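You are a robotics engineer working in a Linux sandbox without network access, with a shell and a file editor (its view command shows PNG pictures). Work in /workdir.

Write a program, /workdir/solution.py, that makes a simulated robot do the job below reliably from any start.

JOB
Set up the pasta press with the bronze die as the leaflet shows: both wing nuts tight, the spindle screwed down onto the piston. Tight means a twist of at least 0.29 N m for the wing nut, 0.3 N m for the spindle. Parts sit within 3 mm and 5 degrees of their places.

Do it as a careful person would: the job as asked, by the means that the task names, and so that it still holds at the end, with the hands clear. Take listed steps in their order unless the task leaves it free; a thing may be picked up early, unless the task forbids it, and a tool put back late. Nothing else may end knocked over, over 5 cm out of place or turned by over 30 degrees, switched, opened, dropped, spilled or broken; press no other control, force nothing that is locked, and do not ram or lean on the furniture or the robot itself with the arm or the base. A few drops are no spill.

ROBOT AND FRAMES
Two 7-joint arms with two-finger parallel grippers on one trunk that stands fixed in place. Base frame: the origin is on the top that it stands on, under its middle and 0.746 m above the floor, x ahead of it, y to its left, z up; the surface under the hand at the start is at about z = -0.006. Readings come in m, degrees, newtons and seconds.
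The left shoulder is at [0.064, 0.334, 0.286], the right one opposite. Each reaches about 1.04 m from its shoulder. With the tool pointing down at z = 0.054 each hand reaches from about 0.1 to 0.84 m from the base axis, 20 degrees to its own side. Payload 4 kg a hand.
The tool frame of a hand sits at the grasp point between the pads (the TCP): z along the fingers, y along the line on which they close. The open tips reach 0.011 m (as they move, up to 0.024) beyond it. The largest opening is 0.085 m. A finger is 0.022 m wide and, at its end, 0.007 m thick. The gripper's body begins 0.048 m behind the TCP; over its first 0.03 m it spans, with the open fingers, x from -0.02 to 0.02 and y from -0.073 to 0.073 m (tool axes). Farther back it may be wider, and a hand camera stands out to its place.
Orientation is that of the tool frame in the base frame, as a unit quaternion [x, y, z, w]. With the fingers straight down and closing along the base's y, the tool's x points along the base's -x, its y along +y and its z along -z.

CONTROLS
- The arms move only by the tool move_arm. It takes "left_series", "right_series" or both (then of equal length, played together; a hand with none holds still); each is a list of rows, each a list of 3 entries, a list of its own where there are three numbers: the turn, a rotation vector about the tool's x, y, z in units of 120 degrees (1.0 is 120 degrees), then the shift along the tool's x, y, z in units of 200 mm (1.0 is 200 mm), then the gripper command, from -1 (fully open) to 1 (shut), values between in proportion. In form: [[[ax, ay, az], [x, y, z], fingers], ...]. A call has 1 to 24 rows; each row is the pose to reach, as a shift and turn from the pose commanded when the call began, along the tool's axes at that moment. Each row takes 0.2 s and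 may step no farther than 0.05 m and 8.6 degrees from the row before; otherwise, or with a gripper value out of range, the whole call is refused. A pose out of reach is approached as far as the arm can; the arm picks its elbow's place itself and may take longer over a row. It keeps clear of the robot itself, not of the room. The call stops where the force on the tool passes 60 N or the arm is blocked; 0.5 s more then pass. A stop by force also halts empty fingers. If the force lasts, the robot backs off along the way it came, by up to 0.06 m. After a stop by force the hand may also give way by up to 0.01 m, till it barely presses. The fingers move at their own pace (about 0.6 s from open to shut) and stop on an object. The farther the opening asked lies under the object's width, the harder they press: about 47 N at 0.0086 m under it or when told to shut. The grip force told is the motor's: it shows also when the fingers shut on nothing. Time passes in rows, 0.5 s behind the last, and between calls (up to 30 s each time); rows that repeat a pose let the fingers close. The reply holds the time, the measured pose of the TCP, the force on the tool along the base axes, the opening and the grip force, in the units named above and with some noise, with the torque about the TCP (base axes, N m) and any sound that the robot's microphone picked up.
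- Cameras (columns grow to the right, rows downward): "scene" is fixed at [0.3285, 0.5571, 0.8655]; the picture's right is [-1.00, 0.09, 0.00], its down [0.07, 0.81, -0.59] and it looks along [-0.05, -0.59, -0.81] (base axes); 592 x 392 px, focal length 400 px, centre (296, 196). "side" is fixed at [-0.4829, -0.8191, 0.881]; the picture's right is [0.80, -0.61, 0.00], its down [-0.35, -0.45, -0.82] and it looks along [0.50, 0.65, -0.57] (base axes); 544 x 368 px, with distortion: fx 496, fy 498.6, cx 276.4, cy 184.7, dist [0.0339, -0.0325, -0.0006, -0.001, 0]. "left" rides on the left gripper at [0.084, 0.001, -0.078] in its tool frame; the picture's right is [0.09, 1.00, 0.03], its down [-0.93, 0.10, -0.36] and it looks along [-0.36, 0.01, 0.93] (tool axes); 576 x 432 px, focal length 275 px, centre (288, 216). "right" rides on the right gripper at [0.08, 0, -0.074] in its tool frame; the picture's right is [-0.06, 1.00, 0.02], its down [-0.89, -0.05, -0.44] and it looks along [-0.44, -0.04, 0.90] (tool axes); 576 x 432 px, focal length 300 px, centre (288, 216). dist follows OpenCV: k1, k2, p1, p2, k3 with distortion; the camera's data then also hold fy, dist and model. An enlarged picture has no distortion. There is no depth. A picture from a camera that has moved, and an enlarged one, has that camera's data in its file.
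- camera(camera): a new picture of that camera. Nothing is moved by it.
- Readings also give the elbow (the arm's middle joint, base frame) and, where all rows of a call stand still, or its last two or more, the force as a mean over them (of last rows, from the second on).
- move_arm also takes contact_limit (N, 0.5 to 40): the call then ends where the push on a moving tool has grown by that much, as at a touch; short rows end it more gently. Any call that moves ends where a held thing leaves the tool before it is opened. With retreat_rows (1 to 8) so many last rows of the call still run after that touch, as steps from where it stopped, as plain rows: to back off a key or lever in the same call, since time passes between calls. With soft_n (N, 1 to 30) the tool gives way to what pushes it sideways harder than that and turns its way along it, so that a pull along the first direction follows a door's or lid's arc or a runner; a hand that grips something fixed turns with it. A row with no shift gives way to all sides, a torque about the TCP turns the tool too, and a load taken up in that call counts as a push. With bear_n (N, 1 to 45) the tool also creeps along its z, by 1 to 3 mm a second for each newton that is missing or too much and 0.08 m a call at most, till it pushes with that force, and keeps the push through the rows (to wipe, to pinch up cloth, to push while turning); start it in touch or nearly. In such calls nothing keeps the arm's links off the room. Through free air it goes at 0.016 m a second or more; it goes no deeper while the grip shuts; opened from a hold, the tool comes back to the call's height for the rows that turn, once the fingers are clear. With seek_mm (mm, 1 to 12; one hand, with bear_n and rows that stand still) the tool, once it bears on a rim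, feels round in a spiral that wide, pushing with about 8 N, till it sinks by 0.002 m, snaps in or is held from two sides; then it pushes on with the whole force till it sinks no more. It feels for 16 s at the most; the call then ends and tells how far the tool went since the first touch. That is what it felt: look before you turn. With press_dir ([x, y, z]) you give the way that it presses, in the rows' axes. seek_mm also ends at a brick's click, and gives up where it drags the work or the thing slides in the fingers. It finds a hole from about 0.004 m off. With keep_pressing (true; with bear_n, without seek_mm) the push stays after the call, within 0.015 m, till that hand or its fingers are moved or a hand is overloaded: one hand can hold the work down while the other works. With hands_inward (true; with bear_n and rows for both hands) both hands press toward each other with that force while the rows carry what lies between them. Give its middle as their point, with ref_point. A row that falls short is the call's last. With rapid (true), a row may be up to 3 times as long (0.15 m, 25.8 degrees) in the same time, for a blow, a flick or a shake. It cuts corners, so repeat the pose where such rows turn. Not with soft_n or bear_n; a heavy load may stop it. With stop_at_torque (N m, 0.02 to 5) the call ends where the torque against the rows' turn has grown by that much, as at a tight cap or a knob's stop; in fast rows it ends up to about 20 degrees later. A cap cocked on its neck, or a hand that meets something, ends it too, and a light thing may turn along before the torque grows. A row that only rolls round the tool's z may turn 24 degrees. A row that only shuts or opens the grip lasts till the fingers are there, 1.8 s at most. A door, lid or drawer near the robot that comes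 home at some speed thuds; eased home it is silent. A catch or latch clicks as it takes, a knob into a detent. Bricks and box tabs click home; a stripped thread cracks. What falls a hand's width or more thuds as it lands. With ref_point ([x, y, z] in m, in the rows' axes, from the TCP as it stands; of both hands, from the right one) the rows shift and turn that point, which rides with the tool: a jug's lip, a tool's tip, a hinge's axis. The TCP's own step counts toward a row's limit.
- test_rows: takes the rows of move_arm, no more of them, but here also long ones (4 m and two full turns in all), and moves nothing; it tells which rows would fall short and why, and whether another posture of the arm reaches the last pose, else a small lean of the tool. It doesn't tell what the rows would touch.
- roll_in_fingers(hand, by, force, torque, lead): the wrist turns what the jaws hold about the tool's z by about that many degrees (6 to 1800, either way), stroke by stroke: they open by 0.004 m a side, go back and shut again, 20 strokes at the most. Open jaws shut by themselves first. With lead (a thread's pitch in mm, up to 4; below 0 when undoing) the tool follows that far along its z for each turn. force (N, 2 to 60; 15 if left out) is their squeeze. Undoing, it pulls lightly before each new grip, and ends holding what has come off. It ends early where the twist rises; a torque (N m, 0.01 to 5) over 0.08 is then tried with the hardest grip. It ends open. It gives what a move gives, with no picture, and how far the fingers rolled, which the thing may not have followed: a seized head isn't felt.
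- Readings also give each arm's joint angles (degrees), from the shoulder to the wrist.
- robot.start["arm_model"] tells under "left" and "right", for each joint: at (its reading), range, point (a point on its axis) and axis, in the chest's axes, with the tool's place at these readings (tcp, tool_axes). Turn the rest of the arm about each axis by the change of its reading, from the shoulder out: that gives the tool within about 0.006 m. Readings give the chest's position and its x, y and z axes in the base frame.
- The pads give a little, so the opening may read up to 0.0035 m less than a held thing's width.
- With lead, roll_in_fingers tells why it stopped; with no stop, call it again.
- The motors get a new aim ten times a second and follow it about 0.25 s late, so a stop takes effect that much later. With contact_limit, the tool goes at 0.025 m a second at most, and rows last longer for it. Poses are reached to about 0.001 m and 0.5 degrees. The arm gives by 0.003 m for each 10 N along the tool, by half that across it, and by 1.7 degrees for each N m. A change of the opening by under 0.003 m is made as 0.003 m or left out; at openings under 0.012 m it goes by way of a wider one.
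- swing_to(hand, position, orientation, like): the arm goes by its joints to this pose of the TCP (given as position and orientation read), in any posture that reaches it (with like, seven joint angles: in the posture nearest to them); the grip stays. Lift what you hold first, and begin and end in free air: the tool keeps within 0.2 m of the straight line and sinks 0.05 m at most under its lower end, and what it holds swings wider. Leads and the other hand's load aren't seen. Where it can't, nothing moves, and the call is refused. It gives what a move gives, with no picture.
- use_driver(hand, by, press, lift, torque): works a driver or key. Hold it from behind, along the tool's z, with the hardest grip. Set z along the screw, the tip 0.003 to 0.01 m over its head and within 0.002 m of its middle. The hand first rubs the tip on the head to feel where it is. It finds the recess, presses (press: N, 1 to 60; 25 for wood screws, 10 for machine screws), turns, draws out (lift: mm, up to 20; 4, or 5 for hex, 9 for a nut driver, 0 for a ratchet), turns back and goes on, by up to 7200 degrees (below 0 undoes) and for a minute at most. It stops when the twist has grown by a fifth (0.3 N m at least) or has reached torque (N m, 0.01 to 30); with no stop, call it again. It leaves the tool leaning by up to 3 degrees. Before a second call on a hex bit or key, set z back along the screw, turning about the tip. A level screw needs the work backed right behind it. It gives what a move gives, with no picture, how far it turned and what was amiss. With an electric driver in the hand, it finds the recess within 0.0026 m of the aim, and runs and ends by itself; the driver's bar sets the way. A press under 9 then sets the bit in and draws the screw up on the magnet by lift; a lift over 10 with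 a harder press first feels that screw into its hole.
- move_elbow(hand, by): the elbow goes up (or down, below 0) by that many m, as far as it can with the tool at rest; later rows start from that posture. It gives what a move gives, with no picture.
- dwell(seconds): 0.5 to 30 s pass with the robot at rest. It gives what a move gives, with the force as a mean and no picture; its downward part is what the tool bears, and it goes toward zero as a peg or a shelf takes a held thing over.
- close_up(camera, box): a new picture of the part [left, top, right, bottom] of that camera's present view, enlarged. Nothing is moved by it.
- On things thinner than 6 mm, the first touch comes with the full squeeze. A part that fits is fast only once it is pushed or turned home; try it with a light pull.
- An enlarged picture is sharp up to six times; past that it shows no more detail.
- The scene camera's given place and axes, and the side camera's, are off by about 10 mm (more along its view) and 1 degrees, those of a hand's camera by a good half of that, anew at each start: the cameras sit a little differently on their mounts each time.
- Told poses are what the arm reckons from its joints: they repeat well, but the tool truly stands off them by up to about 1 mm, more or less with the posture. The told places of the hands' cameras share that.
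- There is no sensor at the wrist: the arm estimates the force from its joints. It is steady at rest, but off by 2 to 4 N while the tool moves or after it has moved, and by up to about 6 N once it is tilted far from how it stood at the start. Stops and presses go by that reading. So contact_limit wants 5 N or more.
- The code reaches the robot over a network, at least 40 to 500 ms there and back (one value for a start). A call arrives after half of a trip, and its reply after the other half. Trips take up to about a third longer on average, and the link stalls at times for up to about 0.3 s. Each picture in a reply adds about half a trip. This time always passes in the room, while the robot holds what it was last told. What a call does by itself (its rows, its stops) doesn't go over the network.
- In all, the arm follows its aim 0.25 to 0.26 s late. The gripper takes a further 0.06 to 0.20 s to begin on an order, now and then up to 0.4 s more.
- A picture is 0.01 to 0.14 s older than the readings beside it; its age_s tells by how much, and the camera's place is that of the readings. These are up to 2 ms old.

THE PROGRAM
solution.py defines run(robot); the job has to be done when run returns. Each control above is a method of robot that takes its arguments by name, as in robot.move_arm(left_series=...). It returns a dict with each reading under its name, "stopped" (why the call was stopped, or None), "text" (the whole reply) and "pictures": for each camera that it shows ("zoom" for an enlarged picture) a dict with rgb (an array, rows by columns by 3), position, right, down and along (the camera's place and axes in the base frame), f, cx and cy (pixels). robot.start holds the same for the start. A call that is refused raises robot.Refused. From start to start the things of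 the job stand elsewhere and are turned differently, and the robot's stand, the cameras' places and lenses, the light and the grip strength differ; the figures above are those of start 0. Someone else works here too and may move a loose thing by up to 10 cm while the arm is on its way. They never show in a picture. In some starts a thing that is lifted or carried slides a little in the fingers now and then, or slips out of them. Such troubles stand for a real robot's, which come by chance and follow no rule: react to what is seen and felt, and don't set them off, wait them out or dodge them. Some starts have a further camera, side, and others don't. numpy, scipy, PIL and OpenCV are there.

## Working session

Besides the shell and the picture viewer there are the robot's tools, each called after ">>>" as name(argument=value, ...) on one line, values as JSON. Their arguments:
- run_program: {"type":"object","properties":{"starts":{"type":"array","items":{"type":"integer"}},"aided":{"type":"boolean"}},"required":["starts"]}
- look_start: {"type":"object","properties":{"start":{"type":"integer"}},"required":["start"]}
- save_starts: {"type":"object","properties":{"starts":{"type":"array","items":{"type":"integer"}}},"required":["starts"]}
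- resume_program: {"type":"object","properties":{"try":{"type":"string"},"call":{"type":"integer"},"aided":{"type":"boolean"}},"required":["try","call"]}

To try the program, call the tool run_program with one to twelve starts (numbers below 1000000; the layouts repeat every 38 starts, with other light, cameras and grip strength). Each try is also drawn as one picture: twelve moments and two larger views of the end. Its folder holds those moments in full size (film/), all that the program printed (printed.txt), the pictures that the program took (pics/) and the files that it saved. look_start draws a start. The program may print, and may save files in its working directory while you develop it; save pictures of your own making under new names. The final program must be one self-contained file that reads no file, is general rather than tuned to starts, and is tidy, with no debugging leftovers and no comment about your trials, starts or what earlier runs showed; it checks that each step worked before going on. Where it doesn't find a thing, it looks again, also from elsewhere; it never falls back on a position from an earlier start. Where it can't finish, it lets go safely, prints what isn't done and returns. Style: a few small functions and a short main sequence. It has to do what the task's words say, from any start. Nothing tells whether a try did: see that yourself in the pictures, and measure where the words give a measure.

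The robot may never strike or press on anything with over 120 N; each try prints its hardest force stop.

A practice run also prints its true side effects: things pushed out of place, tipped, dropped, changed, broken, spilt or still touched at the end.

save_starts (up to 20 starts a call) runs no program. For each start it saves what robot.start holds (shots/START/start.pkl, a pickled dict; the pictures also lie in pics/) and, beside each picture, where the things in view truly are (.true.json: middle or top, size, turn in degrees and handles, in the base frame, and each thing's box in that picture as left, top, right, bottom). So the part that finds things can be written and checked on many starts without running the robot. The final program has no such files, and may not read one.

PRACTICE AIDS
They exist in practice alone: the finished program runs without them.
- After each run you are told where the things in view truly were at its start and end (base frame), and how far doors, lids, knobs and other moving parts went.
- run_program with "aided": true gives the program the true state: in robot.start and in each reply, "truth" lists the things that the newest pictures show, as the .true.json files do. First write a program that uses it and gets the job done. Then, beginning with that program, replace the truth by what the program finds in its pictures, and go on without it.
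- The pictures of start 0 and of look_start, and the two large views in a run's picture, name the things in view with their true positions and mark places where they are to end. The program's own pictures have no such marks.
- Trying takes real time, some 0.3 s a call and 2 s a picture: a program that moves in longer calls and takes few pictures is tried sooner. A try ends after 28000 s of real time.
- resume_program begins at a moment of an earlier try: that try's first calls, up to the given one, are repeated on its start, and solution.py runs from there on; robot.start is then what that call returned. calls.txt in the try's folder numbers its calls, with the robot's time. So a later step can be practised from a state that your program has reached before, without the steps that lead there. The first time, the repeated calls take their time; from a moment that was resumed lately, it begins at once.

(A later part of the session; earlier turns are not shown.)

```bash
cd /workdir && cat src/e_bench.py
```

```text
# ---------------------------------------------------------------- the bench

HALF_ROUND, ALL_ROUND = range(0, 180, 4), range(0, 360, 6)

# The area before the robot in which the stand is sought, and the sways and nods of the hands in the search.
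SEARCH_MIDDLE, SEARCH_REACH = shift(0.3, -0.05, -0.006), (0.25, 0.45)
GLANCES = [(0, 17), (0, 34), (20, 10), (-20, 10), (0, 0)]

# The distances, yaws and pitches from which each camera looks at the stand.
STAND_VIEWS = [(0.45, 0, 20), (0.32, 0, 30), (0.34, 20, -20), (0.27, 60, 0),
               (0.34, 135, -20), (0.3, 150, 20), (0.27, 195, 0), (0.27, 260, 0)]

# The tilts at which a thing may rest, each with the turns that are worth trying.
FACES = {
    "stand": {0: HALF_ROUND},
    "leaflet": {0: range(-24, 25, 2)},
    "block": {0: HALF_ROUND},
    "barrel": {0: [0]},
    "yoke": {0: HALF_ROUND},
    "bronze die": {0: [0]},
    "spindle": {0: HALF_ROUND, 86: ALL_ROUND},
    "piston": {0: [0]},
    "steel die": {0: [0]},
    "wing nut": {0: HALF_ROUND},
}

# The further tilts at which it may come to rest after a fall.
FALLEN = {"barrel": [92], "yoke": [90, 112], "wing nut": [90], "spindle": [180]}

# The level of the flat top on which another thing may lie.
TOPS = {"block": 34, "stand": 56, "barrel": 76, "yoke": 12}


def is_lying(thing):
    return 45 < tilt(thing.pose) < 135


def resting_tilts(thing):
    return [*FACES[thing.name], *FALLEN.get(thing.name, [])]


def resting(thing, angle):
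    """The pose of a thing that lies on the ground at that tilt."""
    points = thing.at(turn("x", angle)).points()
    return shift(y=-points[:, 1].mean(), z=-points[:, 2].min()) @ turn("x", angle) if angle else shift()


def faces(thing, fallen=False):
    """The poses in which a thing may rest, with their turns."""
    more = itertools.product(FALLEN.get(thing.name, []) if fallen else [], np.reshape(ALL_ROUND, (6, -1)))
    return [(resting(thing, angle), yaws) for angle, yaws in [*FACES[thing.name].items(), *more]]


def find_sized(plan_view, name, sizes, others=()):
    """The best find of a thing whose size is not known."""
    things = [Thing(name, size=size) for size in sizes]
    return max((plan_view.find(thing, faces(thing), others) for thing in things), key=lambda find: find[0])[1]


def lack_of_room(bodies, obstacles, passage, descent):
    """How much room the bodies lack, summed over a passage; endless if they would touch something."""
    total = 0.0
    for count, pose in enumerate(passage + descent):
        room = min(gap(body.at(pose @ body.pose), obstacles) for body in bodies)
        if room < 0.5 * MM:
            return np.inf
        total += max(0.02 - room, 0) if count < len(passage) else 0
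    return total


class Bench:
    """The two arms, and what they have seen of the things on the table.

    next_arms may make the next grasp: both, unless one of them has just failed to get through.
    """

    def __init__(self, robot):
        self.arms = self.next_arms = left, right = [Arm(robot, "left"), Arm(robot, "right")]
        left.partner, right.partner = right, left
        self.stand = Thing("stand")
        self.fixed, self.built, self.loose, self.last_sought = [], [], [], None

    @property
    def table(self):
        """The frame of the table and the room: the stand is bolted square to them."""
        return self.stand.pose @ turn("z", -90)

    def others(self, thing=None):
        return [other for other in self.fixed + self.built + self.loose if other is not thing]

    def arms_for(self, point):
        """Both arms, first the one that reaches the point with more ease."""
        return sorted(self.arms, key=lambda arm: abs(norm((point - arm.shoulder)[:2]) - 0.35))

    def obstacles(self, thing=None):
        return [*(Thing(name, self.table) for name in ("table", "walls", "flour bags")), Thing("trunk"), *self.others(thing)]

    def park(self, arm):
        if arm.walls and apart(arm.pose, arm.rest) > 0.02:
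            self.fly(arm, arm.rest)
            arm.swing(arm.rest)

    def clear_ways(self, arm, goal, bodies):
        """The ways to a goal that have ample room, lowest first; then the tighter ones."""
        obstacles, tight = [*self.obstacles(), arm.partner.hand], []
        for rise, passage, descent in arm.ways(goal):
            risk = lack_of_room(bodies, obstacles, passage, descent) if all(map(arm.reaches, passage[2:-2])) else np.inf
            if risk == 0:
                yield rise, passage + descent
            elif risk < np.inf:
                tight.append((risk, rise, passage + descent))
        yield from (way[1:] for way in sorted(tight, key=lambda way: way[0]))

    def fly(self, arm, goal, opening=FULLY_OPEN):
        """Takes the hand to the goal; empty fingers go to that opening once they are up."""
        bodies = [hand_shape(arm.opening), arm.load] if arm.load else [hand_shape(opening)]
        for rise, onward in self.clear_ways(arm, goal, bodies):
            if arm.can_follow(rise + onward):
                if arm.load or arm.grip == opening:
                    return arm.go(rise + onward)
                arm.go(rise)
                arm.set_grip(opening)
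                return arm.go(onward)
        self.unwind(arm)
        raise Trouble(f"the {arm.side} arm finds no clear way")

    def unwind(self, arm):
        """Lifts the hand into free air, and from there brings the arm back into its usual posture."""
        arm.run(line(arm.pose, shift(z=HIGH - arm.pose[2, 3]) @ arm.pose), contact_limit=20)
        if arm.pose[2, 3] > HIGH - 0.1:
            arm.swing(arm.rest)

    def travel(self, arm, goal, opening=FULLY_OPEN):
        self.park(arm.partner)
        self.fly(arm, goal, opening)

    def can_follow(self, arm, *stops):
        self.park(arm.partner)
        return arm.can_follow(arm.arc(arm.pose, *stops))

    def view(self, arms, target, distance, yaw, pitch, width=None):
        """A picture of the target, from as near to the wished direction as one of the arms can get."""
        changes = sorted(itertools.product(range(-180, 180, 20), range(-30, 31, 10)), key=norm)
        for arm, (more_yaw, more_pitch) in itertools.product(arms, changes):
            pose = arm.viewpoint(target, distance, yaw + more_yaw, pitch + more_pitch)
            if arm.reaches(pose) and gap(arm.hand.at(pose), self.obstacles()) > 0.03 and self.can_follow(arm, pose):
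                self.travel(arm, pose)
                return arm.look(target, width)
        raise Trouble("there is no way to look")

    def spot_stand(self):
        """Finds the stand roughly; till then the walls are not known, so the arms stay where they are."""
        pictures = []
        for sway, nod in GLANCES:
            pictures += [arm.glance(sway, nod) for arm in self.arms]
            guess = find_sized(Map(pictures, SEARCH_MIDDLE, SEARCH_REACH, 0.003), "stand", np.arange(0.94, 1.07, 0.03))
            for arm in self.arms:
                seen = guess.at(guess.pose)
                if fit(seen, [p for p in pictures if p.arm is arm], [0.02, 0.02, 0, 0, 0, 5, 0.03], 0.018) > SURE:
                    self.stand, self.fixed = seen, [seen]
                    return
        raise Trouble("the stand was not found")

    def calibrate(self):
        """Measures the stand, which also gives the parts' size, and calibrates both cameras on it."""
        for arm, size_freedom in zip(self.arms, (0.03, 0)):
            pictures = [self.view([arm], self.stand.spot(z=85)[:3, 3], *view, 0.26) for view in STAND_VIEWS]
            seen = self.stand.at(self.stand.pose)
            for slack in (0.018, 0.008, 0.004):
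                agreement = fit(seen, pictures, [0.02, 0.02, 0.01, 0, 0, 5, size_freedom] + [0.005] * 3 + [0.6] * 3, slack)
            if agreement < SURE:
                raise Trouble("the stand was not measured")
            if size_freedom:
                self.stand.pose, self.stand.size = seen.pose, seen.size
            correction = shift(*(self.stand.pose - seen.pose)[:3, 3])
            arm.offset, arm.last_aim = correction @ arm.offset, correction @ arm.last_aim

    def survey(self):
        """A map of the whole table."""
        middle = self.stand.pose[:3, 3]
        pictures = [self.view([arm], middle + [x, y * arm.sign, 0], 0.48, yaw, pitch) for arm in self.arms[::-1]
                    for x, y, yaw, pitch in [(-0.12, 0.1, 0, 25), (0.1, 0.1, 0, 10), (0.12, 0.33, 30, 15), (-0.08, 0.33, 40, 30)]]
        return Map(pictures, self.table, (0.36, 0.6), 0.002)

    def take_stock(self):
        """Finds the leaflet, which leans behind the stand, and then the things round it."""
        table = self.survey()
        foreground = Thing("foreground", self.table, solids=[box(400, 900, 0, 1, at=(-290, 0, 0))])
        self.fixed = [self.stand, find_sized(table, "leaflet", np.arange(0.93, 1.18, 0.03), [foreground])]
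        for name in ("block", "barrel", "yoke", "bronze die", "spindle", "piston", "steel die"):
            thing = Thing(name, size=self.stand.size)
            self.loose.append(table.find(thing, faces(thing), self.others())[1])

    def named(self, name):
        return [thing for thing in self.loose if thing.name == name]

    def close_views(self, point, reach):
        """A map of the table round a point."""
        middle = np.r_[point[:2], self.stand.pose[2, 3]]
        pictures = [self.view(self.arms_for(point), middle + [0, 0, 0.02], 0.35, yaw, pitch, 2.7 * reach)
                    for yaw, pitch in [(10, 30), (150, 10)]]
        return Map(pictures, shift(*middle), (reach, reach), reach / 110)

    def refit(self, thing, pictures, lean, slack=0.005, rise=0.003, spins=SMALL_SPINS):
        """Tells whether a thing is about where it should be; if so, notes its exact pose."""
        pivot, freedom = shift(*thing.middle()), [0.004, 0.004, rise, lean, lean, 6]
        if is_lying(thing):
            heading = np.degrees(np.arctan2(thing.pose[0, 2], -thing.pose[1, 2]))
            slope = lean + 0.7 if len(pictures) > 1 else 0
            pivot, freedom = pivot @ turn("zx", heading, 90), [0.004, rise, 0.004, slope, 6, 4]
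        return recognise(thing, pictures, freedom, slack, pivot, self.others(thing), spins)

    def refit_along(self, thing, pictures, rises):
        """Tells whether a thing is where it should be, if perhaps higher or lower; if so, notes its exact pose."""
        start, sightings = thing.pose, [(0, thing.pose)]
        for rise in rises:
            thing.pose = shift(z=rise) @ start
            sightings.append((self.refit(thing, pictures, 3), thing.pose))
        agreement, thing.pose = max(sightings, key=lambda sighting: sighting[0])
        return agreement > 0

    def guesses(self, near, thing, supports):
        """The best find in a map for each way in which a thing may lie on the table or on one of the supports."""
        for face, yaws in faces(thing, fallen=True):
            yield near.find(thing, [(face, yaws)], self.others(thing))
            for support in supports:
                top = support.spot(z=TOPS[support.name])[2, 3]
                higher = [other for other in self.others(thing) if other.pose[2, 3] > top - 3 * MM]
                yield near.find(thing, [(shift(z=top - near.floor) @ face, yaws)], higher, support)

    def find_in(self, near, thing, supports=()):
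        """Seeks a thing in a map from close by; if it is there, notes its pose."""
        finds = self.guesses(near, thing, [*self.named("block"), *supports])
        best = 0, thing.pose
        for score, found in sorted(finds, key=lambda find: -find[0]):
            if score > max(best[0], 0.15):
                thing.pose = found.pose
                agreement = (self.refit(thing, near.pictures, 0, 0.003, 0.001)
                             or 0.8 * self.refit(thing, [near.pictures[-1].arm.sight(thing)], 0, 0.003, 0.001))
                best = max(best, (score * agreement ** 2, thing.pose), key=lambda sighting: sighting[0])
        thing.pose = best[1]
        return best[0] > 0

    def locate(self, thing):
        """Finds a thing near where it was last seen, or else anywhere on the table, the block or the press."""
        near = self.close_views(thing.middle(), 0.17)
        if self.find_in(near, thing) or self.refit(thing, near.pictures, 3):
            return
        table, ruled_out = self.survey(), []
        for _ in range(4):
            _, guess = table.find(thing, faces(thing, fallen=True), self.others(thing) + ruled_out)
            if self.find_in(self.close_views(guess.middle(), 0.12), thing):
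                return
            ruled_out.append(Thing("ruled out", shift(*guess.middle()), solids=[rod(80, 0, 1)]))
        if any(self.find_in(self.close_views(block.middle(), 0.14), thing) for block in self.named("block")):
            return
        near = self.close_views(self.stand.middle(), 0.15)
        supports = [part for part in [self.stand, *self.built] if part.name in TOPS]
        if not (self.find_in(near, thing, supports) or self.refit_along(thing, near.pictures, np.arange(-0.048, 0, 0.008))):
            raise Trouble(f"the {thing.name} was not found")

    def find_nuts(self):
        block, = self.named("block")
        near = self.close_views(block.middle(), 0.12)
        for _ in BOTH:
            nut = Thing("wing nut", block.pose, block.size)
            if not self.find_in(near, nut):
                self.locate(nut)
            self.loose.append(nut)
```

```bash
cd /workdir && cat src/f_handling.py
```

```text
# ---------------------------------------------------------------- handling

ANY_WAY = range(0, 360, 15)

# Leans of the hand from a part's axis: all of them, and those at which the camera sees the part's top.
ANY_LEAN, LEANS_IN_SIGHT = range(-135, 136, 5), range(-25, 136, 5)


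@dataclass
class Hold:
    """Where a part may be held, in millimetres.

    level and aside give a point, which the tips pass by the bite. About it the hand spins, leans and twists.
    """
    level: float
    bite: float
    width: float
    spins: tuple = (90, 270)
    twist: float = 0
    aside: float = 0


NUT_HUB, WING_TIPS = Hold(7, 3, 17, (0, 180)), Hold(18, 7, 41)
ONE_WING = [Hold(18, 4, 3.4, [90 - 90 * s], aside=14 * s) for s in BOTH]
SPINDLE_HUB, SHAFT = Hold(80, 9, 26, (0, 180)), [Hold(52, 6, 15), Hold(43, 2.5, 15)]
BAR = [Hold(80, 4.5, 9, twist=90 * s, aside=25.5 * t) for t in BOTH for s in BOTH]
HOLDS = {
    "bronze die": [Hold(10, 4, 50, ANY_WAY)],
    "barrel": [Hold(66, 10, 56, ANY_WAY)],
    "piston": [Hold(29, 8, 14, ANY_WAY)],
    "yoke": [Hold(7, 4, 44, (0, 180)), Hold(22, 7, 30, ANY_WAY), Hold(25, 5, 30, ANY_WAY)],
    "wing nut": [WING_TIPS, NUT_HUB, *ONE_WING],
    "spindle": [SPINDLE_HUB, *SHAFT],
}
TOPPLED_HOLDS = {
    "barrel": [Hold(45, 10, 54), *(Hold(38, -14, 76, ANY_WAY, 90 * s) for s in BOTH)],
    "yoke": [Hold(27, 6, 30), Hold(32, 6, 30), Hold(32, 4, 30, (70, 110, 250, 290))],
    "wing nut": [WING_TIPS, Hold(13, 4, 41), Hold(13, 2, 41), *(Hold(8.5, 5, 17, ANY_WAY, 90 * s) for s in BOTH)],
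    "spindle": [*SHAFT, Hold(50, 3, 15, (78, 102, 258, 282)), *BAR],
}

# The hand stays within MOST_LEAN of straight down. A part set down at a slight tilt settles by itself.
MOST_LEAN, SLIGHT_TILT = 56, 22


def is_handy(pose):
    return tilt(pose) > 180 - MOST_LEAN


def release_opening(width):
    """On a wide part the fingertips toe in and keep hold like tongs, unless they are opened far."""
    return min(max(width + 0.008, 2 * width - 0.01), FULLY_OPEN)


@dataclass
class Grasp:
    """An arm's TCP in the frame of a part, and the part's width there."""
    arm: Arm
    pose: np.ndarray
    width: float

    @property
    def opening(self):
        return self.width + 0.012

    def room(self, thing_pose, obstacles, opening):
        """The hand's clearance on a part at that pose, and on its way to it and up from it."""
        pose = thing_pose @ self.pose
        way = [p for back in (0.012, 0.045, 0.1) for p in (pose @ shift(z=-back), shift(z=back) @ pose)]
        if not (is_handy(pose) and all(map(self.arm.reaches, [pose, *way]))):
            return 0.0
        obstacles = [*obstacles, hand_shape(FULLY_OPEN).at(self.arm.partner.rest)]
        least = min(gap(hand_shape(width).at(pose), obstacles) for width in (self.width, opening))
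        return 0.0 if least < 0.7 * MM else min(0.015, 8 * least, *(gap(hand_shape(opening).at(p), obstacles) for p in way))

    def merit(self, thing_pose, obstacles, opening):
        """More for room, easy reach and an upright hand; 0 where the grasp is not possible."""
        room, pose = self.room(thing_pose, obstacles, opening), thing_pose @ self.pose
        if room < 0.004:
            return 0.0
        _, reach, _, _, _, roll = self.arm.polar(pose)
        return room / 0.004 - abs(reach - 0.42) / 0.15 - abs(roll) / 400 + tilt(pose) / 10

    def best_goal(self, goals, obstacles):
        """The goal at which this grasp has most merit, or None."""
        merits = [self.merit(goal, obstacles, release_opening(self.width)) for goal in goals]
        return goals[np.argmax(merits)] if any(merits) else None


def rolled(thing):
    """How far a lying thing has rolled about its own axis."""
    return np.degrees(np.arctan2(*thing.pose[2, :2])) if is_lying(thing) else 0


def grasps(arms, thing, hold, leans):
    level, bite, width, aside = np.array([hold.level, hold.bite, hold.width, hold.aside]) * MM * thing.size
    offset = turn("z", hold.twist) @ shift(z=bite - finger_reach(width))
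    for lean, spin in itertools.product(leans, hold.spins):
        pose = shift(aside, 0, level) @ turn("zy", spin if aside else spin - rolled(thing), 180 + lean) @ offset
        square = abs(pose[2, 1] * pose[2, 2]) < 0.01
        if square and is_handy(thing.pose @ pose) and gap(hand_shape(width + 0.003).at(pose), [thing.at(shift())]) > 0.5 * MM:
            yield from (Grasp(arm, pose, width) for arm in arms)


def holds(bench, thing):
    if tilt(thing.pose) > 45:
        return TOPPLED_HOLDS[thing.name]
    among_pegs = thing.name == "wing nut" and thing.pose[2, 3] > bench.stand.pose[2, 3] + 0.02
    return [WING_TIPS, *ONE_WING] if among_pegs else HOLDS[thing.name]


def plan(bench, thing, goals, leans):
    """The thing, the best grasp that brings it to one of the goals, and that goal; or None."""
    obstacles = bench.obstacles(thing)
    for hold in holds(bench, thing):
        options = [(g.merit(thing.pose, obstacles, g.opening), g) for g in grasps(bench.next_arms, thing, hold, leans)]
        for merit, grasp in sorted(options, key=lambda option: -option[0]):
            if merit and (goal := grasp.best_goal(goals, obstacles)) is not None:
                stops = [shift(z=up) @ pose @ grasp.pose for pose in (thing.pose, goal) for up in (0.1, 0, 0.1)]
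                if bench.can_follow(grasp.arm, *stops):
                    return thing, grasp, goal
    return None


def seize(thing, grasp):
    """Goes the last short way to a thing and shuts the fingers on it."""
    arm = grasp.arm
    arm.go(line(arm.pose, thing.pose @ grasp.pose, 0.004), contact_limit=TOUCH)
    arm.set_grip(grasp.width - 0.01)
    if abs(arm.opening - grasp.width) > min(0.004, grasp.width / 2):
        raise Trouble(f"the fingers missed the {thing.name}")
    arm.load = thing.at(inv(arm.pose) @ thing.pose)


def approach(bench, thing, grasp):
    """Comes up to a thing, looking again at each stage; tells whether there is still room for the grasp."""
    def has_room(slack):
        if not bench.refit(thing, [arm.sight(thing)], 0, slack, 0.0005):
            raise Trouble(f"the {thing.name} is no longer where it was")
        return gap(arm.hand.at(thing.pose @ grasp.pose), bench.obstacles(thing)) > 0

    arm, bench.last_sought = grasp.arm, thing.name
    try:
        bench.travel(arm, thing.pose @ grasp.pose @ shift(z=-0.08), grasp.opening)
    except Trouble:
        bench.next_arms = [arm.partner]
        raise
    if not has_room(0.008):
        return False
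    arm.go(line(arm.pose, thing.pose @ grasp.pose @ shift(z=-0.03), 0.015))
    return has_room(0.003)


def pick(bench, thing, grasp):
    seize(thing, grasp)
    bench.loose.remove(thing)
    lift(bench, grasp.arm)
    check_load(grasp.arm, 0.005)


def lift(bench, arm):
    """Raises the load a little: straight up if there is room, else away from what is near."""
    def room(way):
        return min(0.01, *(gap(body.at(way @ body.pose), bench.obstacles()) for body in (arm.hand, arm.carried)))

    way = max((shift(x, y, 0.04) for x, y in itertools.product((0, 0.01, -0.01), repeat=2)), key=room)
    arm.go(line(arm.pose, way @ arm.pose, 0.012))


def check_load(arm, slack):
    """Notes how the load sits in the fingers; tells whether it was seen there."""
    thing = arm.carried
    lean = np.degrees(np.arctan2(*arm.load.pose[[0, 2], 2]))
    pivot = arm.pose @ shift(z=finger_reach(arm.opening) - 0.005) @ turn("y", lean)
    seen = recognise(thing, [arm.sight(thing)], [0.003, 0.001, 0.0015, 0.5, 3, 5], slack, pivot)
    arm.load.pose = inv(arm.pose) @ thing.pose
    return seen


def hover(bench, arm, goal):
    """Carries the load to a pose in the air; tells whether it was seen there."""
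    bench.travel(arm, shift(z=0.02) @ goal @ inv(arm.load.pose))
    check_load(arm, 0.012)
    for _ in range(3):
        arm.go([goal @ inv(arm.load.pose)])
        seen = check_load(arm, 0.003)
        if tilt(inv(goal) @ arm.carried.pose) < 1.5:
            break
    return seen


def lower(arm, depth):
    """Sinks gently, or rises, till something holds the load back."""
    arm.run(line(arm.aim, shift(z=-depth) @ arm.aim, 1.3 * MM), contact_limit=TOUCH)


def withdraw(arm, distance=0.045):
    arm.set_grip(release_opening(arm.opening) if arm.load else arm.opening + 0.008)
    arm.load = None
    arm.run(line(arm.pose, arm.pose @ shift(z=-distance), 0.012))


def let_go(arm):
    thing = arm.carried
    withdraw(arm)
    return thing


def free_spots(bench, thing):
    """The few places on the table that have the most room round them."""
    spots = np.array(list(itertools.product(np.arange(0.1, 0.5, 0.01), np.arange(-0.3, 0.3, 0.01), bench.stand.pose[2:3, 3])))
    _, *others = bench.obstacles(thing if is_lying(thing) else None)
    room = np.min([other.distance(spots + [0, 0, up]) - up / 2 for other in others for up in (0.005, 0.12)], axis=0)
    strain = np.max([abs(norm((spots - arm.shoulder)[:, :2], axis=1) - 0.42) for arm in bench.arms], axis=0)
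    worth = np.minimum(room, 0.12) - 0.2 * strain
    for _ in range(5):
        spot = spots[worth.argmax()]
        worth[norm(spots - spot, axis=1) < 0.1] = -1
        yield spot


def poses_on(bench, spot, thing, angle):
    """The poses at that tilt in which a thing has room on a spot."""
    _, *others = bench.obstacles(thing)
    face = resting(thing, angle) @ turn("z", rolled(thing))
    poses = [shift(*spot) @ turn("z", spin) @ face for spin in ANY_WAY]
    return [pose for pose in poses if gap(thing.at(pose), others) > 0.004]


def put_down(bench, arm, goal):
    hover(bench, arm, shift(z=0.005) @ goal)
    lower(arm, 0.015)
    bench.loose.append(let_go(arm))
    if tilt(goal) > 1:
        bench.locate(bench.loose[-1])


def set_aside(bench, arm):
    grasp = Grasp(arm, inv(arm.load.pose), arm.opening)
    for spot, angle in itertools.product(free_spots(bench, arm.load), resting_tilts(arm.load)):
        if (goal := grasp.best_goal(poses_on(bench, spot, arm.load, angle), bench.obstacles())) is not None:
            return put_down(bench, arm, goal)
    raise Trouble(f"there is no place for the {arm.load.name}")


def recover(bench):
    """Frees both hands: what they still carry is put down on the table."""
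    for arm in bench.arms:
        if arm.load and arm.opening > max(arm.grip + 0.004, MM):
            set_aside(bench, arm)
        elif arm.load:
            bench.loose.append(arm.carried)
            arm.load = None
        elif arm.grip < FULLY_OPEN:
            withdraw(arm)


def plan_standing(bench, thing, spot):
    """A move that leaves a thing upright on that spot, or None."""
    move = plan(bench, thing, poses_on(bench, spot, thing, 0), LEANS_IN_SIGHT if thing.name == "spindle" else ANY_LEAN)
    if not move and thing.name in ("yoke", "wing nut"):
        move = plan(bench, thing, poses_on(bench, spot, thing, SLIGHT_TILT), ANY_LEAN)
    return move


def plan_lying(bench, thing, spot, angle):
    """A move that lays a toppled thing on that spot, if it can so that it may be stood up next; or None."""
    if tilt(thing.pose) > 135:
        goals = [pose @ turn("z", spin) for pose in poses_on(bench, spot, thing, angle + SLIGHT_TILT) for spin in (0, 180)]
    else:
        goals = [pose for pose in poses_on(bench, spot, thing, angle)[::3] if plan_standing(bench, thing.at(pose), spot)]
    return plan(bench, thing, goals, ANY_LEAN)


def stopovers(bench, thing):
    """Moves that bring a thing nearer to standing where it can be gripped from above."""
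    spots = [spot for spot in free_spots(bench, thing) if plan(bench, thing.at(shift(*spot)), [shift(*spot)], [0])]
    yield from (plan_standing(bench, thing, spot) for spot in spots)
    if tilt(thing.pose) > 45:
        yield from (plan_lying(bench, thing, spot, angle) for spot in spots for angle in resting_tilts(thing) if 45 < angle < 135)


def first(moves):
    return next(filter(None, moves), None)


def take(bench, name, goals):
    """Picks up a part from straight above, if need be after moving it or a part next to it; gives the arm and the goal."""
    for _ in range(8):
        parts = bench.named(name)
        near = [thing for thing in bench.loose if thing.name in HOLDS.keys() - {name} and gap(thing, parts) < 0.06]
        direct = first(plan(bench, thing, goals, [0]) for thing in parts)
        move = direct or first(move for thing in parts + near for move in stopovers(bench, thing))
        bench.next_arms = bench.arms
        if not move:
            break
        thing, grasp, goal = move
        if approach(bench, thing, grasp):
            pick(bench, thing, grasp)
            if direct:
                return grasp.arm, goal
            put_down(bench, grasp.arm, goal)
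    raise Trouble(f"the {name} cannot be gripped")
```

```bash
cd /workdir && cat src/g_job.py; cat src/dev.py; cat build.py ed.py
```

```text
# ---------------------------------------------------------------- the job

# The level on the stand at which a part comes to rest, how far it dips in on its way there, and its possible turns.
SEATS = {
    "bronze die": (51, 5, ANY_WAY),
    "barrel": (56, 9, ANY_WAY),
    "piston": (108, 24, ANY_WAY),
    "yoke": (132, 22, (0, 180)),
    "wing nut": (152.5, 1, ANY_WAY),
    "spindle": (163, 1, ANY_WAY),
}
ROD_SPACING, PISTON_HEIGHT = 56, 36

# Places in the list of the parts that are built in.
YOKE, FIRST_NUT, SECOND_NUT, SPINDLE = 3, 4, 5, 6

# The pitch of each thread, and a hold on the hub, in which the wings or the bar bear on the fingers if it slips.
THREADS = {"wing nut": (1.5 * MM, NUT_HUB), "spindle": (4 * MM, SPINDLE_HUB)}
MOST_ROLL = 135

# Twists in N m. The arm only estimates them from its joints, so TIGHT lies well over what the job asks.
SNUG, TIGHT = 0.4, 0.8

# Pushes in N.
GENTLE, FIRM = 12, 45


def press(arm, poses, force, **options):
    """Bears down through the poses, and eases off again."""
    arm.run(poses, bear_n=force, **options)
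    arm.run([arm.aim] * 6, bear_n=6)


def line_up(bench, arm, goal, height):
    """Holds the load at that height over its goal, by a look at both; gives the goal as seen from there."""
    if not hover(bench, arm, shift(z=height) @ goal):
        raise Trouble(f"the {arm.load.name} has slipped")
    stand = bench.stand.at(bench.stand.pose)
    if fit(stand, [arm.look()], [0.002, 0.002], 0.002, [arm.carried, *bench.built]) > SEEN:
        goal = stand.pose @ inv(bench.stand.pose) @ goal
    arm.go([shift(z=height) @ goal @ inv(arm.load.pose)])
    return goal


def seat(bench, arm, goal):
    """Brings the load home, or starts it on its thread; if that fails, it is lifted off again.

    A piston that sticks on its way is left there, as it would lift the barrel.
    """
    def rest():
        return arm.carried.pose[2, 3] - goal[2, 3]

    name = arm.load.name
    dip = SEATS[name][1] * bench.stand.size * MM
    force, leeway = (FIRM, 0.8 * dip) if name == "piston" else (GENTLE, 3.5 * MM)
    goal = line_up(bench, arm, goal, dip + 4 * MM)
    lower(arm, dip + 12 * MM)
    for push in range(3):
        if rest() > 2 * MM:
            search = {"seek_mm": 4} if push == 1 and rest() > 0.8 * dip else {}
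            press(arm, [arm.aim] * 24, force, **search)
    if rest() > leeway:
        arm.go(line(arm.aim, shift(z=dip + 4 * MM) @ arm.aim, 0.005))
    elif name in THREADS:
        arm.twist(MOST_ROLL - arm.roll(arm.pose), 8, SNUG, arm.load.pose @ turn("x", 180), bear_n=9)
        lower(arm, -0.008)
    return rest() < leeway


def both_sides(bench, arm, part):
    return [bench.view([arm], part.middle(), 0.25, yaw, -10, 0.16) for yaw in (180, 0)]


def is_home(part, goal):
    x, y, z = (part.pose - goal)[:3, 3]
    return np.hypot(x, y) < 3 * MM and -20 * MM < z < 3 * MM and tilt(part.pose) < 4


def put_in(bench, name, goals):
    """Fetches a part and leaves it at one of the goals; gives the arm and the part."""
    arm, goal = take(bench, name, goals)
    if name in THREADS:
        goal = min(goals, key=lambda goal: (arm.roll(goal @ inv(arm.load.pose)) + MOST_ROLL) % 360)
    if not any(seat(bench, arm, goal) for _ in range(3)):
        raise Trouble(f"the {name} does not go home")
    bench.loose.append(part := let_go(arm))
    if name not in THREADS:
        part.pose = goal
    return arm, part


def tamp(bench, piston, goal):
    """Presses a sticking piston home with the shut fingertips, leading its stem to the middle."""
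    top = piston.spot(z=PISTON_HEIGHT)[:3, 3]
    arm = bench.arms_for(top)[0]
    bench.travel(arm, pointing_down(top + [0, 0, finger_reach(0) + 0.006], 120 * arm.sign), 0)
    lower(arm, 0.012)
    press(arm, [shift(*share * (goal[:2, 3] - top[:2])) @ arm.aim for share in np.linspace(0, 1, 24)], FIRM)
    withdraw(arm)
    piston.pose = goal
    return arm, piston


def install(bench, name, side=0):
    """Puts a part in its place and looks whether it sits there."""
    level, dip, spins = SEATS[name]
    goals = [bench.stand.spot(ROD_SPACING * side, 0, level) @ turn("z", spin) for spin in spins]
    part = min(bench.named(name), key=lambda thing: apart(thing.pose, goals[0]))
    if not is_home(part, goals[0]):
        sticks = name == "piston" and apart(part.pose, goals[0]) < 0.9 * dip * MM
        arm, part = tamp(bench, part, goals[0]) if sticks else put_in(bench, name, goals)
        if not (bench.refit_along(part, both_sides(bench, arm, part), np.arange(0, dip, 8) * MM) and is_home(part, goals[0])):
            raise Trouble(f"the {name} is not seated")
    bench.loose.remove(part)
    bench.built.append(part)


def stack(bench, *names):
    """Installs those of the parts that are not in place yet, one on the other."""
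    for name in names[len(bench.built):]:
        install(bench, name)


def review(bench):
    """Counts the topmost part as loose again if a mishap has knocked it out of its seat."""
    exposed = all(norm((thing.middle() - bench.stand.middle())[:2]) > 0.06 for thing in bench.loose)
    if exposed and bench.built and bench.built[-1].name in ("bronze die", "barrel"):
        part = bench.built[-1]
        goal, pictures = part.pose, both_sides(bench, bench.arms_for(part.middle())[0], part)
        if not (bench.refit(part, pictures, 3) and is_home(part, goal)):
            bench.loose.append(bench.built.pop())
            bench.locate(part)


def gauge(bench, arm, part):
    """Looks how far a threaded part has still to go: all three end level with the yoke's top."""
    yoke = bench.built[YOKE]
    pictures = both_sides(bench, arm, part)
    if not (bench.refit(yoke, pictures, 1) and bench.refit(part, pictures, 0, spins=ALL_SPINS)):
        raise Trouble(f"the {part.name} is not on its thread")
    return part.pose[2, 3] - yoke.spot(z=TOPS["yoke"])[2, 3]


def wind(bench, arm, part, angle, step, torque):
    """Turns a part down its thread, stroke by stroke; tells whether the twist reached that torque on the way."""
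    pitch, hold = THREADS[part.name]
    part.pose = shift(*part.pose[:3, 3]) @ turn("z", to_vector(part.pose)[5])
    for stroke in range(int(angle / 180) + 3):
        grasp = min(grasps([arm], part, hold, [0]), key=lambda g: (arm.roll(part.pose @ g.pose) + MOST_ROLL) % 360)
        if stroke:
            arm.twist(arm.roll(part.pose @ grasp.pose) - arm.roll(arm.pose), 23)
        else:
            bench.travel(arm, shift(z=0.03) @ part.pose @ grasp.pose, grasp.opening)
        seize(part, grasp)
        roll, unloaded = arm.roll(arm.pose), arm.torque
        stopped = arm.twist(min(angle, MOST_ROLL - roll), step, torque, bear_n=5)
        reached = stopped and (arm.torque - unloaded > 0.8 * torque or arm.twist(15, 1, torque))
        turned = arm.roll(arm.pose) - roll
        part.pose, angle = part.pose @ turn("z", -turned) @ shift(z=-pitch * turned / 360), angle - turned
        withdraw(arm, 0.03)
        if reached or angle < 10:
            return reached
    return False


def run_down(bench, index):
    """Screws a part down till it all but touches; one nut tightened alone would cock the yoke."""
    part = bench.built[index]
    arm = bench.arms_for(part.middle())[0]
    snug = False
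    for _ in range(5):
        height = gauge(bench, arm, part)
        angle = 360 * height / THREADS[part.name][0] - 90
        if angle < 60 or (snug and height < 2 * MM):
            return
        snug = wind(bench, arm, part, angle * (0.75 if angle > 720 else 1), 15, SNUG)
    raise Trouble(f"the {part.name} does not run down its thread")


def tighten(bench, index):
    part = bench.built[index]
    arm = bench.arms_for(part.middle())[0]
    run_down(bench, index)
    if not wind(bench, arm, part, 720, 2, TIGHT) or abs(gauge(bench, arm, part)) > 2.5 * MM:
        raise Trouble(f"the {part.name} does not come tight on its seat")


def find_parts(bench):
    bench.loose.clear()
    if not bench.fixed:
        bench.spot_stand()
    for arm in bench.arms:
        arm.settle(Thing("walls", bench.table), bench.stand)
    bench.calibrate()
    bench.take_stock()
    bench.find_nuts()


STEPS = [
    ("find the parts", find_parts),
    ("put in the bronze die", stack, "bronze die"),
    ("put on the barrel", stack, "bronze die", "barrel"),
    ("push in the piston", stack, "bronze die", "barrel", "piston"),
    ("put on the yoke", install, "yoke"),
    ("start the first wing nut", install, "wing nut", 1),
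    ("run down the first wing nut", run_down, FIRST_NUT),
    ("start the second wing nut", install, "wing nut", -1),
    ("tighten the second wing nut", tighten, SECOND_NUT),
    ("tighten the first wing nut", tighten, FIRST_NUT),
    ("start the spindle", install, "spindle"),
    ("tighten the spindle", tighten, SPINDLE),
]


def attempt(robot, bench, step, *arguments):
    """Tries a step several times; after each failure the hands are freed and its parts are sought again."""
    for tries in range(8):
        try:
            if tries:
                recover(bench)
                for thing in bench.loose:
                    if thing.name in (*arguments, bench.last_sought):
                        bench.locate(thing)
                review(bench)
            step(bench, *arguments)
            return True
        except (Trouble, robot.Refused) as trouble:
            print("Trouble:", trouble)
    return False


def stand_clear(bench):
    for arm in bench.arms:
        if arm.load:
            lower(arm, arm.pose[2, 3])
            withdraw(arm)
        bench.park(arm)


def run(robot):
    bench = Bench(robot)
    steps = list(STEPS)
    while steps and attempt(robot, bench, *steps[0][1:]):
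        steps.pop(0)
    attempt(robot, bench, recover)
    attempt(robot, bench, stand_clear)
    print("Not done: " + "; ".join(step[0] for step in steps) if steps else "The press is set up.")




# ---- dev hooks
import pickle, time, os
LOG=[]; FITS=[]; T0=time.time()
def V(p):
    v=to_vector(p); yaw=np.degrees(np.arctan2(p[1,0],p[0,0])); return f"[{v[0]*1e3:.1f} {v[1]*1e3:.1f} {v[2]*1e3:.1f} yaw {yaw:.1f} tilt {tilt(p):.1f}]"
_pi=Picture.__init__
def _pinit(self,data,arm):
    _pi(self,data,arm); self.n=len(LOG)
    LOG.append(dict({k:v for k,v in data.items() if k!='rgb'},jpg=cv2.imencode('.png',data['rgb'])[1],side=arm.side,reply={k:v for k,v in arm.reply.items() if k not in('pictures','text','arm_model')},err=arm.camera_error))
Picture.__init__=_pinit
def TT(t): return (t.name,t.pose.copy(),t.size)
_fit=fit
def fit(thing,pictures,freedom,slack,others=(),pivot=None):
    p0=thing.pose; rec=dict(thing=TT(thing),pics=[p.n for p in pictures],freedom=freedom,slack=slack,others=[TT(o) for o in others if o.name in SHAPES],pivot=pivot)
    q=_fit(thing,pictures,freedom,slack,others,pivot); rec.update(out=TT(thing),q=q); FITS.append(rec)
    print(f"   fit#{len(FITS)-1} {thing.name} p{[p.n for p in pictures]} q={q:.2f} {V(thing.pose)} moved {((thing.pose-p0)[:3,3]*1e3).round(1)} s={thing.size:.3f}")
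    return q
_find=Map.find
def _f(self,thing,*a,**k):
    t=time.time(); r=_find(self,thing,*a,**k); print(f"   find {thing.name} {r[0]:.2f} {V(r[1].pose)} {time.time()-t:.1f}s"); return r
Map.find=_f
class Spy:
    def __init__(s,r): s._r=r; s.n=0; s.t=0; s.side='left'; s.elbow=(9,)
    def __getattr__(s,k):
        f=getattr(s._r,k)
        if k in('start','Refused'): return f
        def g(**kw):
            s.n+=1; r=f(**kw); s.t=r.get('time',s.t)
            if 'left_elbow' in r and BENCH and BENCH[-1].arms[0].walls: s.elbow=min(s.elbow,*[(round(float(BENCH[-1].arms[0].walls.distance(np.array(r[h+'_elbow']))),3),h,s.n) for h in('left','right')])
            opts={a:b for a,b in kw.items() if not a.endswith('series')}
            if k in('move_arm','roll_in_fingers','dwell') and (opts or r['stopped'] or 'sound' in r['text'] or len(kw.get('left_series') or kw.get('right_series'))==1 and 'holds_tight' in [f.name for f in __import__('traceback').extract_stack()]):
                side=kw.get('hand') or ('left' if 'left_series' in kw else 'right' if 'right_series' in kw else s.side); s.side=side
                p=make_pose(r[side+'_position'],Rotation.from_quat(r[side+'_orientation']))
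                extra={a:b for a,b in r.items() if not a.startswith(('left','right','chest','text','pictures','time','stopped','truth'))}
                print(f"   c{s.n} t{s.t:.0f} {side[0]} {opts} {V(p)} F{r[side+'_wrist_force']} T{r[side+'_torque']} w{r[side+'_gripper_width']*1e3:.1f} g{r[side+'_grasp_force']}",(r['stopped'] or '')[:90],extra or '')
            if k=='test_rows' and 'short' in r['text']: print('   ',r['text'])
            return r
        return g
_ar=Arm.run
def _arun(self,poses,**o):
    r=_ar(self,poses,**o)
    if not o and (r or apart(self.pose,poses[-1])>.002):
        t=self.reply['text']; print(f"   SHORT c{SPY.n} {self.side} want {V(poses[-1])} is {V(self.pose)} q{self.reading('joint angles').round()} model{self.joints_for(self.pose).round()} F{self.reading('wrist_force')} | {t[:t.find('time')][:200]!r}")
    return r
Arm.run=_arun
SNAP={}; BENCH=[]
_bi=Bench.__init__
def _binit(self,robot): _bi(self,robot); BENCH.append(self)
Bench.__init__=_binit
def snap():
    b=BENCH[-1]
    SNAP[SPY.n]=dict(fixed=[TT(t) for t in b.fixed],built=[TT(t) for t in b.built],loose=[TT(t) for t in b.loose],arms=[(a.camera_error,a.offset,a.grip,a.load and TT(a.load),a.mount,a.focal) for a in b.arms])
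def restore(robot):
    import base64
    S,st=pickle.loads(base64.b64decode(STATE)); SPY.n=CALL
    b=Bench(type('R',(),dict(start=st)))
    b.fixed,b.built,b.loose=([Thing(*t) for t in S[k]] for k in('fixed','built','loose')); b.stand=b.fixed[0]
    for a,(a.camera_error,a.cast,a.grip,l,a.mount,a.focal) in zip(b.arms,S['arms']): a.load=l and Thing(*l); a.offset=np.eye(4) if a.cast is None else a.cast; a.robot=robot; a.reply=robot.start
    SPY.start=st
    return b
def _wrap(name):
    f=globals().get(name)
    if not f: return
    def sh(a): return f"{a.name}{V(a.pose)}" if isinstance(a,Thing) else f"grasp {a.arm.side} w{a.width*1e3:.0f} {V(a.pose)}" if type(a).__name__=='Grasp' else V(a) if getattr(a,'shape',0)==(4,4) else ' '.join(map(sh,a)) if isinstance(a,tuple) else f"{a:.5f}" if isinstance(a,float) else str(a) if isinstance(a,(str,int,bool,np.bool_)) or a is None else ''
    def g(*a,**k):
        print(f"> {name} c{SPY.n} t{SPY.t:.0f} r{time.time()-T0:.0f}",sh(a)); snap(); r=f(*a,**k); snap()
        if r is not None: print(f"< {name}",sh(r))
        return r
    globals()[name]=g
for _n in 'pick seat let_go put_down install recover gauge wind run_down tighten'.split(): _wrap(_n)
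STEPS=[(s[0],globals()[s[1].__name__],*s[2:]) for s in STEPS]
_run=run
def run(robot):
    global SPY
    SPY=Spy(robot)
    np.set_printoptions(suppress=True,linewidth=200)
    try: _run(SPY)
    except Exception:
        import traceback; print('CRASH',traceback.format_exc())
    finally:
        st=dict(SPY.start); st['pictures']={k:v for k,v in st['pictures'].items() if k in('left','right')}
        pickle.dump(dict(start=st,pics=LOG,fits=FITS,snap=SNAP),open('log.pkl','wb'))
        for t in BENCH[-1].built: print('BUILT',t.name,apply(inv(BENCH[-1].stand.frame),t.pose[:3,3]).round(1),round(tilt(t.pose),1))
        print('END',SPY.elbow,f"c{SPY.n} t{SPY.t:.0f} r{time.time()-T0:.0f} cpu{time.process_time():.0f} mem{__import__('resource').getrusage(0).ru_maxrss//1024}")
        print(' '*2500)
import sys,glob
parts=sorted(glob.glob('/workdir/src/[a-w]_*.py'))+[f'/workdir/src/{n}.py' for n in sys.argv[1:]]
open('/workdir/solution.py','w').write(''.join(open(p).read() for p in parts).rstrip()+'\n')
def sub(path,a,b,n=1):
    path='/workdir/src/'+path+'.py'; s=open(path).read(); assert s.count(a)>=1,(path,a); open(path,'w').write(s.replace(a,b) if n==0 else s.replace(a,b,n))
def cut(path,a,z,b):
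    """replace from a up to (not including) z"""
    path='/workdir/src/'+path+'.py'; s=open(path).read(); i=s.index(a); j=s.index(z,i+1); open(path,'w').write(s[:i]+b+s[j:])
```

```bash
cd /workdir && cat pl.py t_room.py t33.py raw.py; ls; ls shots/33 shots/33/pics
```

```text
"""offline planner test: pl.py SEED(0 = true places) layouts..."""
from off import *
import off,re
from multiprocessing import Pool
N={'bronze die':'bronze die','loaded barrel':'barrel','parts block':'block','piston':'piston','spindle':'spindle','steel ribbon die':'steel die','wing nut':'wing nut','yoke':'yoke'}
ST={s:v[0] for s,v in pickle.load(open('cal.pkl','rb')).items()}; LF={}; SP={}
for f in sorted(glob.glob('runs/*/printed.txt')):
    s=int(re.search(r'start(\d+)',f)[1])%38; best=0
    for l in open(f):
        if m:=re.match(r'\s+fit#5 stand p.*q=([\d.]+) \[(.*?) yaw (.*?) tilt',l): ST[s]=shift(*np.array(m[2].split(),float)/1e3)@turn('z',float(m[3]))
ST.update(pickle.load(open('st2.pkl','rb')))
class Fake:
    class Refused(Exception): pass
    def __init__(s): s.start=pickle.load(open('shots/0/start.pkl','rb'))
    def test_rows(s,**k): return {'text':''}
LOGS=[]
def put(arm,p): arm.reply=dict(arm.reply); arm.reply[arm.side+'_position']=p[:3,3]; arm.reply[arm.side+'_orientation']=Rotation.from_matrix(p[:3,:3]).as_quat(); arm.last_aim=p; arm.reply[arm.side+'_gripper_width']=arm.grip+.01*bool(arm.load)
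def run_(arm,poses,**k):
    if len(poses)>8 and not k:
        bodies=[hand_shape(arm.opening if arm.load else arm.grip)]+[arm.load]*bool(arm.load)
        g=min((gap(b.at(p@b.pose),[o]),o.name) for p in poses[3:] for b in bodies for o in B.obstacles()); bad=sum(not arm.reaches(p) for p in poses)
        if g[0]<.008 or bad: LOGS.append(f"(fly {g[0]*1e3:.0f} {g[1]} unreach {bad})")
    put(arm,poses[-1])
Arm.run=run_; Arm.swing=lambda a,p:put(a,p); Arm.sight=lambda *a:None; Bench.refit=Bench.locate=lambda *a:True; off.check_load=lambda *a:True
def seize_(t,g):
    a=g.arm; a.grip=g.width-.01; a.load=t.at(inv(g.pose)); put(a,t.pose@g.pose)
    LOGS.append(f"{a.side[0]}{180-tilt(t.pose@g.pose):.0f}"+(f"w{g.width*1e3:.0f}" if t.name in('yoke','wing nut') else ''))
off.seize=seize_
_pd=put_down
def pd(b,a,g): LOGS.append(f"->{g[0,3]*100:.0f},{g[1,3]*100:.0f}"+(f'T{tilt(g):.0f}' if tilt(g)>1 else '')); _pd(b,a,g); b.loose[-1].pose=g@inv(resting(b.loose[-1],22)) if 1<tilt(g)<45 else g@inv(resting(b.loose[-1],108))@resting(b.loose[-1],86) if abs(tilt(g)-108)<1 else g
off.put_down=pd
def make(s):
    b=Bench(Fake()); T=truth(s); blk=[t for t in T if t['name']=='parts block'][0]; size=blk['size'][0]/.19; z=blk['foot_top_z'][0]
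    b.stand=Thing('stand',ST[s].copy(),size); b.stand.pose[2,3]=z
    lf=[t for t in T if t['name']=='leaflet'][0]; L=Thing('leaflet',turn('z',lf['yaw']+90),lf['size'][0]/.4); c=Thing('leaflet',size=L.size).middle()
    L.pose=shift(*lf['centre'][:2],z)@L.pose@shift(-c[0],-c[1]); b.fixed=[b.stand,L]
    for t in T:
        if t['name'] in N:
            th=Thing(N[t['name']],shift(*t['centre'][:2],t['foot_top_z'][0])@turn('z',t['yaw']),size)
            if t['tilt']>20: th.pose=shift(*t['centre'])@turn('zx',t['yaw'],86)@shift(z=-.045*size)
            b.loose.append(th)
    for a in b.arms: a.settle(Thing("walls",b.table),b.stand)
    return b
def take3(b,name,goals):
    for k in range(3):
        try: return take(b,name,goals)
        except Trouble as e:
            if k==2 or 'gripped' in str(e): raise
            LOGS.append(f'[{e}]'); recover(b)
def one(a):
    global B
    seed,s=a; B=b=make(s); rng=np.random.default_rng(seed*100+s); out=[]; t0=time.time()
    for name,side in [('bronze die',0),('barrel',0),('piston',0),('yoke',0),('wing nut',1),('wing nut',-1),('spindle',0)]:
        LOGS.clear(); th=b.named(name)[0]
        for k in range(50*(seed>0)):
            an=rng.uniform(0,6.3); d=rng.uniform(.05,.1); m=th.middle(); n=th.at(shift(d*np.cos(an),d*np.sin(an),(b.stand.pose-th.pose)[2,3]*(name=='wing nut'))@shift(*m)@turn('z',rng.uniform(-20,20))@shift(*-m)@th.pose)
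            if 50<=seed<100: n=th.at(shift(*m)@shift(*rng.uniform(-.02,.02,2)*(name!='wing nut'))@turn('z',rng.uniform(0,360))@shift(*-m)@th.pose)
            if 50<=seed<100 and name=='wing nut': th.pose=n.pose; break
            if seed>=100 and name in FALLEN: n.pose=shift(*n.middle()[:2],b.stand.pose[2,3])@turn('z',rng.uniform(0,360))@resting(n,rng.choice(FALLEN[name]) if name!='spindle' else 86)@turn('z',rng.uniform(-19,19)*(name=='wing nut'))
            if gap(n,b.others(th))>.02 and gap(n,[Thing("trunk")])>.02 and n.middle()[0]>.03: th.pose=n.pose; break
        level,dip,spins=SEATS[name]; goals=[b.stand.spot(ROD_SPACING*side,0,level)@turn('z',x) for x in spins]; m=th.middle()
        try:
            arm,goal=take3(b,name,goals); hover(b,arm,shift(z=(dip+4)*MM)@goal); p=let_go(arm); p.pose=goal; b.built.append(p)
        except Trouble as e: LOGS.append(f'FAIL@{m[0]*1e3:.0f},{m[1]*1e3:.0f} {str(e)[-12:]}'); [b.loose.append(let_go(a)) for a in b.arms if a.load]; th=b.named(name)[0]; b.loose.remove(th); th.pose=goals[0]; b.built.append(th)
        out.append(name[:2]+':'+' '.join(LOGS))
    return f"{seed}/{s} {time.time()-t0:.0f}s "+' | '.join(out)
if __name__=='__main__':
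    jobs=[(int(k),int(s)) for k in sys.argv[1].split(',') for s in (sys.argv[2:] or sorted(ST))]
    for r in Pool(2).imap(one,jobs): print(r,flush=True)
"""views possible for any table heading/offset?"""
from pl import *
import pl
def one(a):
    x,y,h=a; b=Bench(Fake()); pl.B=b; b.stand=Thing('stand',shift(x,y,-.005)@turn('z',90+h)); W=Thing('walls',b.table)
    if gap(Thing('trunk'),[W])<.05: return None
    b.fixed=[b.stand]; LOGS.clear(); Arm.look=lambda *a:None
    for arm in b.arms: arm.settle(W,b.stand)
    out=f"{a} rest "+' '.join(f"{(arm.rest[:2,3]*100).round()}{'' if arm.reaches(arm.rest) else '!'} {gap(arm.hand,[W]):.2f}" for arm in b.arms)
    for arm in b.arms:
        for v in STAND_VIEWS:
            try: b.view([arm],b.stand.spot(z=85)[:3,3],*v)
            except Trouble as e: out+=f' FAIL {arm.side} {v} {e}'
    off.Map=lambda *a:None
    try: b.survey()
    except Trouble as e: out+=f' FAIL survey {e}'
    return out+' '+' '.join(LOGS)
if __name__=='__main__':
    for r in Pool(2).imap(one,[(x,y,h) for h in (0,25,52,65,-25,-52,-65) for x,y in ((.23,-.2),(.29,-.11),(.24,0),(.3,.12),(.25,.22))]):
        if r: print(r,flush=True)
from raw import *
for s in (33,34,71,72):
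    S=pickle.load(open(f'shots/{s}/start.pkl','rb')); b=Bench(types.SimpleNamespace(start=S)); P=[Picture(S['pictures'][a.side],a) for a in b.arms]
    t0=time.time(); g=find_sized(Map(P,shift(.425,-.05,-.006),(.375,.45),.003),'stand',np.arange(.94,1.07,.03)); print(s,V(g.pose),round(time.time()-t0))
    for p in P:
        t=g.at(g.pose); q=fit(t,[p],[.02,.02,0,0,0,5,.03],.018); T=t.pose@turn('z',-90); a=p.arm
        print('  ',a.side,round(q,2),V(t.pose),round(t.size,3),'tcp',a.pose[:3,3],'in table frame: tcp',apply(inv(T),a.pose[:3,3]).round(2),'elbow',apply(inv(T),a.reading('elbow')).round(2),'shoulder',apply(inv(T),a.shoulder).round(2),a.reading('joint angles').round())
"""pictures of a clean run: raw(run, stand guess) -> bench, pic(n)"""
from off import *
import off,json,os
def raw(run,x,y,yaw,size):
    P=f'runs/{run}/pics/'; F={int(f.split('_')[0]):f[:-4] for f in os.listdir(P) if f.endswith('png') and f[:4]!='000_'}
    start=pickle.load(open(f"shots/{run.split('start')[1]}/start.pkl",'rb')); b=Bench(types.SimpleNamespace(start=start))
    def pic(n,side='right',w=.085):
        d=json.load(open(P+F[n]+'.json')); d['rgb']=cv2.imread(P+F[n]+'.png')[...,::-1]; a=b.arms[side=='right']; p=told_pose(d)@inv(a.mount)
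        a.reply={side+'_position':p[:3,3],side+'_orientation':Rotation.from_matrix(p[:3,:3]).as_quat(),side+'_gripper_width':w}; return Picture(d,a)
    Z=iter(sorted(n for n in F if 'zoom' in F[n])); b.view=lambda arms,*a:pic(next(Z),arms[0].side)
    b.stand=Thing('stand',shift(x,y,-.006)@turn('z',yaw),size); b.fixed=[b.stand]
    if size: b.calibrate()
    return b,pic
_fit=fit
def loud(thing,pictures,*a,**k):
    p0=thing.pose; q=_fit(thing,pictures,*a,**k); print(f"   fit {thing.name} n{len(pictures)} q={q:.2f} {V(thing.pose)} roll {rolled(thing):.0f}"); return q
__pycache__
build.py
cal.pkl
calq.py
conv.py
dist.py
e1.py
ed.py
fl.sh
g0.py
g1.py
g2.py
g3.py
geo.py
lg.sh
lib0.py
lib1.py
mg.py
mont.py
multi.py
off.py
pics
pl.py
q.py
raw.py
refit.py
res.sh
runs
shots
slips.py
sm.sh
solution.py
src
src_029
st.py
st2.pkl
st2.py
start0
state.py
t1.py
t2.py
t3.py
t33.py
t35.py
t4.py
t5.py
t6.py
t7.py
t8.py
t_46.py
t_cal.py
t_d.py
t_elbow.py
t_faces.py
t_find.py
t_geo.py
t_h.py
t_in.py
t_lying.py
t_n.py
t_near.py
t_near2.py
t_nod.py
t_pad.py
t_pi.py
t_rand.py
t_room.py
t_snap.py
t_sp.py
t_stand.py
t_stock.py
t_way.py
t_why.py
t_yaw.py
tr.py
v
x0.pkl
x1.pkl
shots/33:
pics
start.pkl

shots/33/pics:
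000_left.json
000_left.png
000_left.true.json
000_right.json
000_right.png
000_right.true.json
000_scene.json
000_scene.png
000_scene.true.json
000_side.json
000_side.png
000_side.true.json
```

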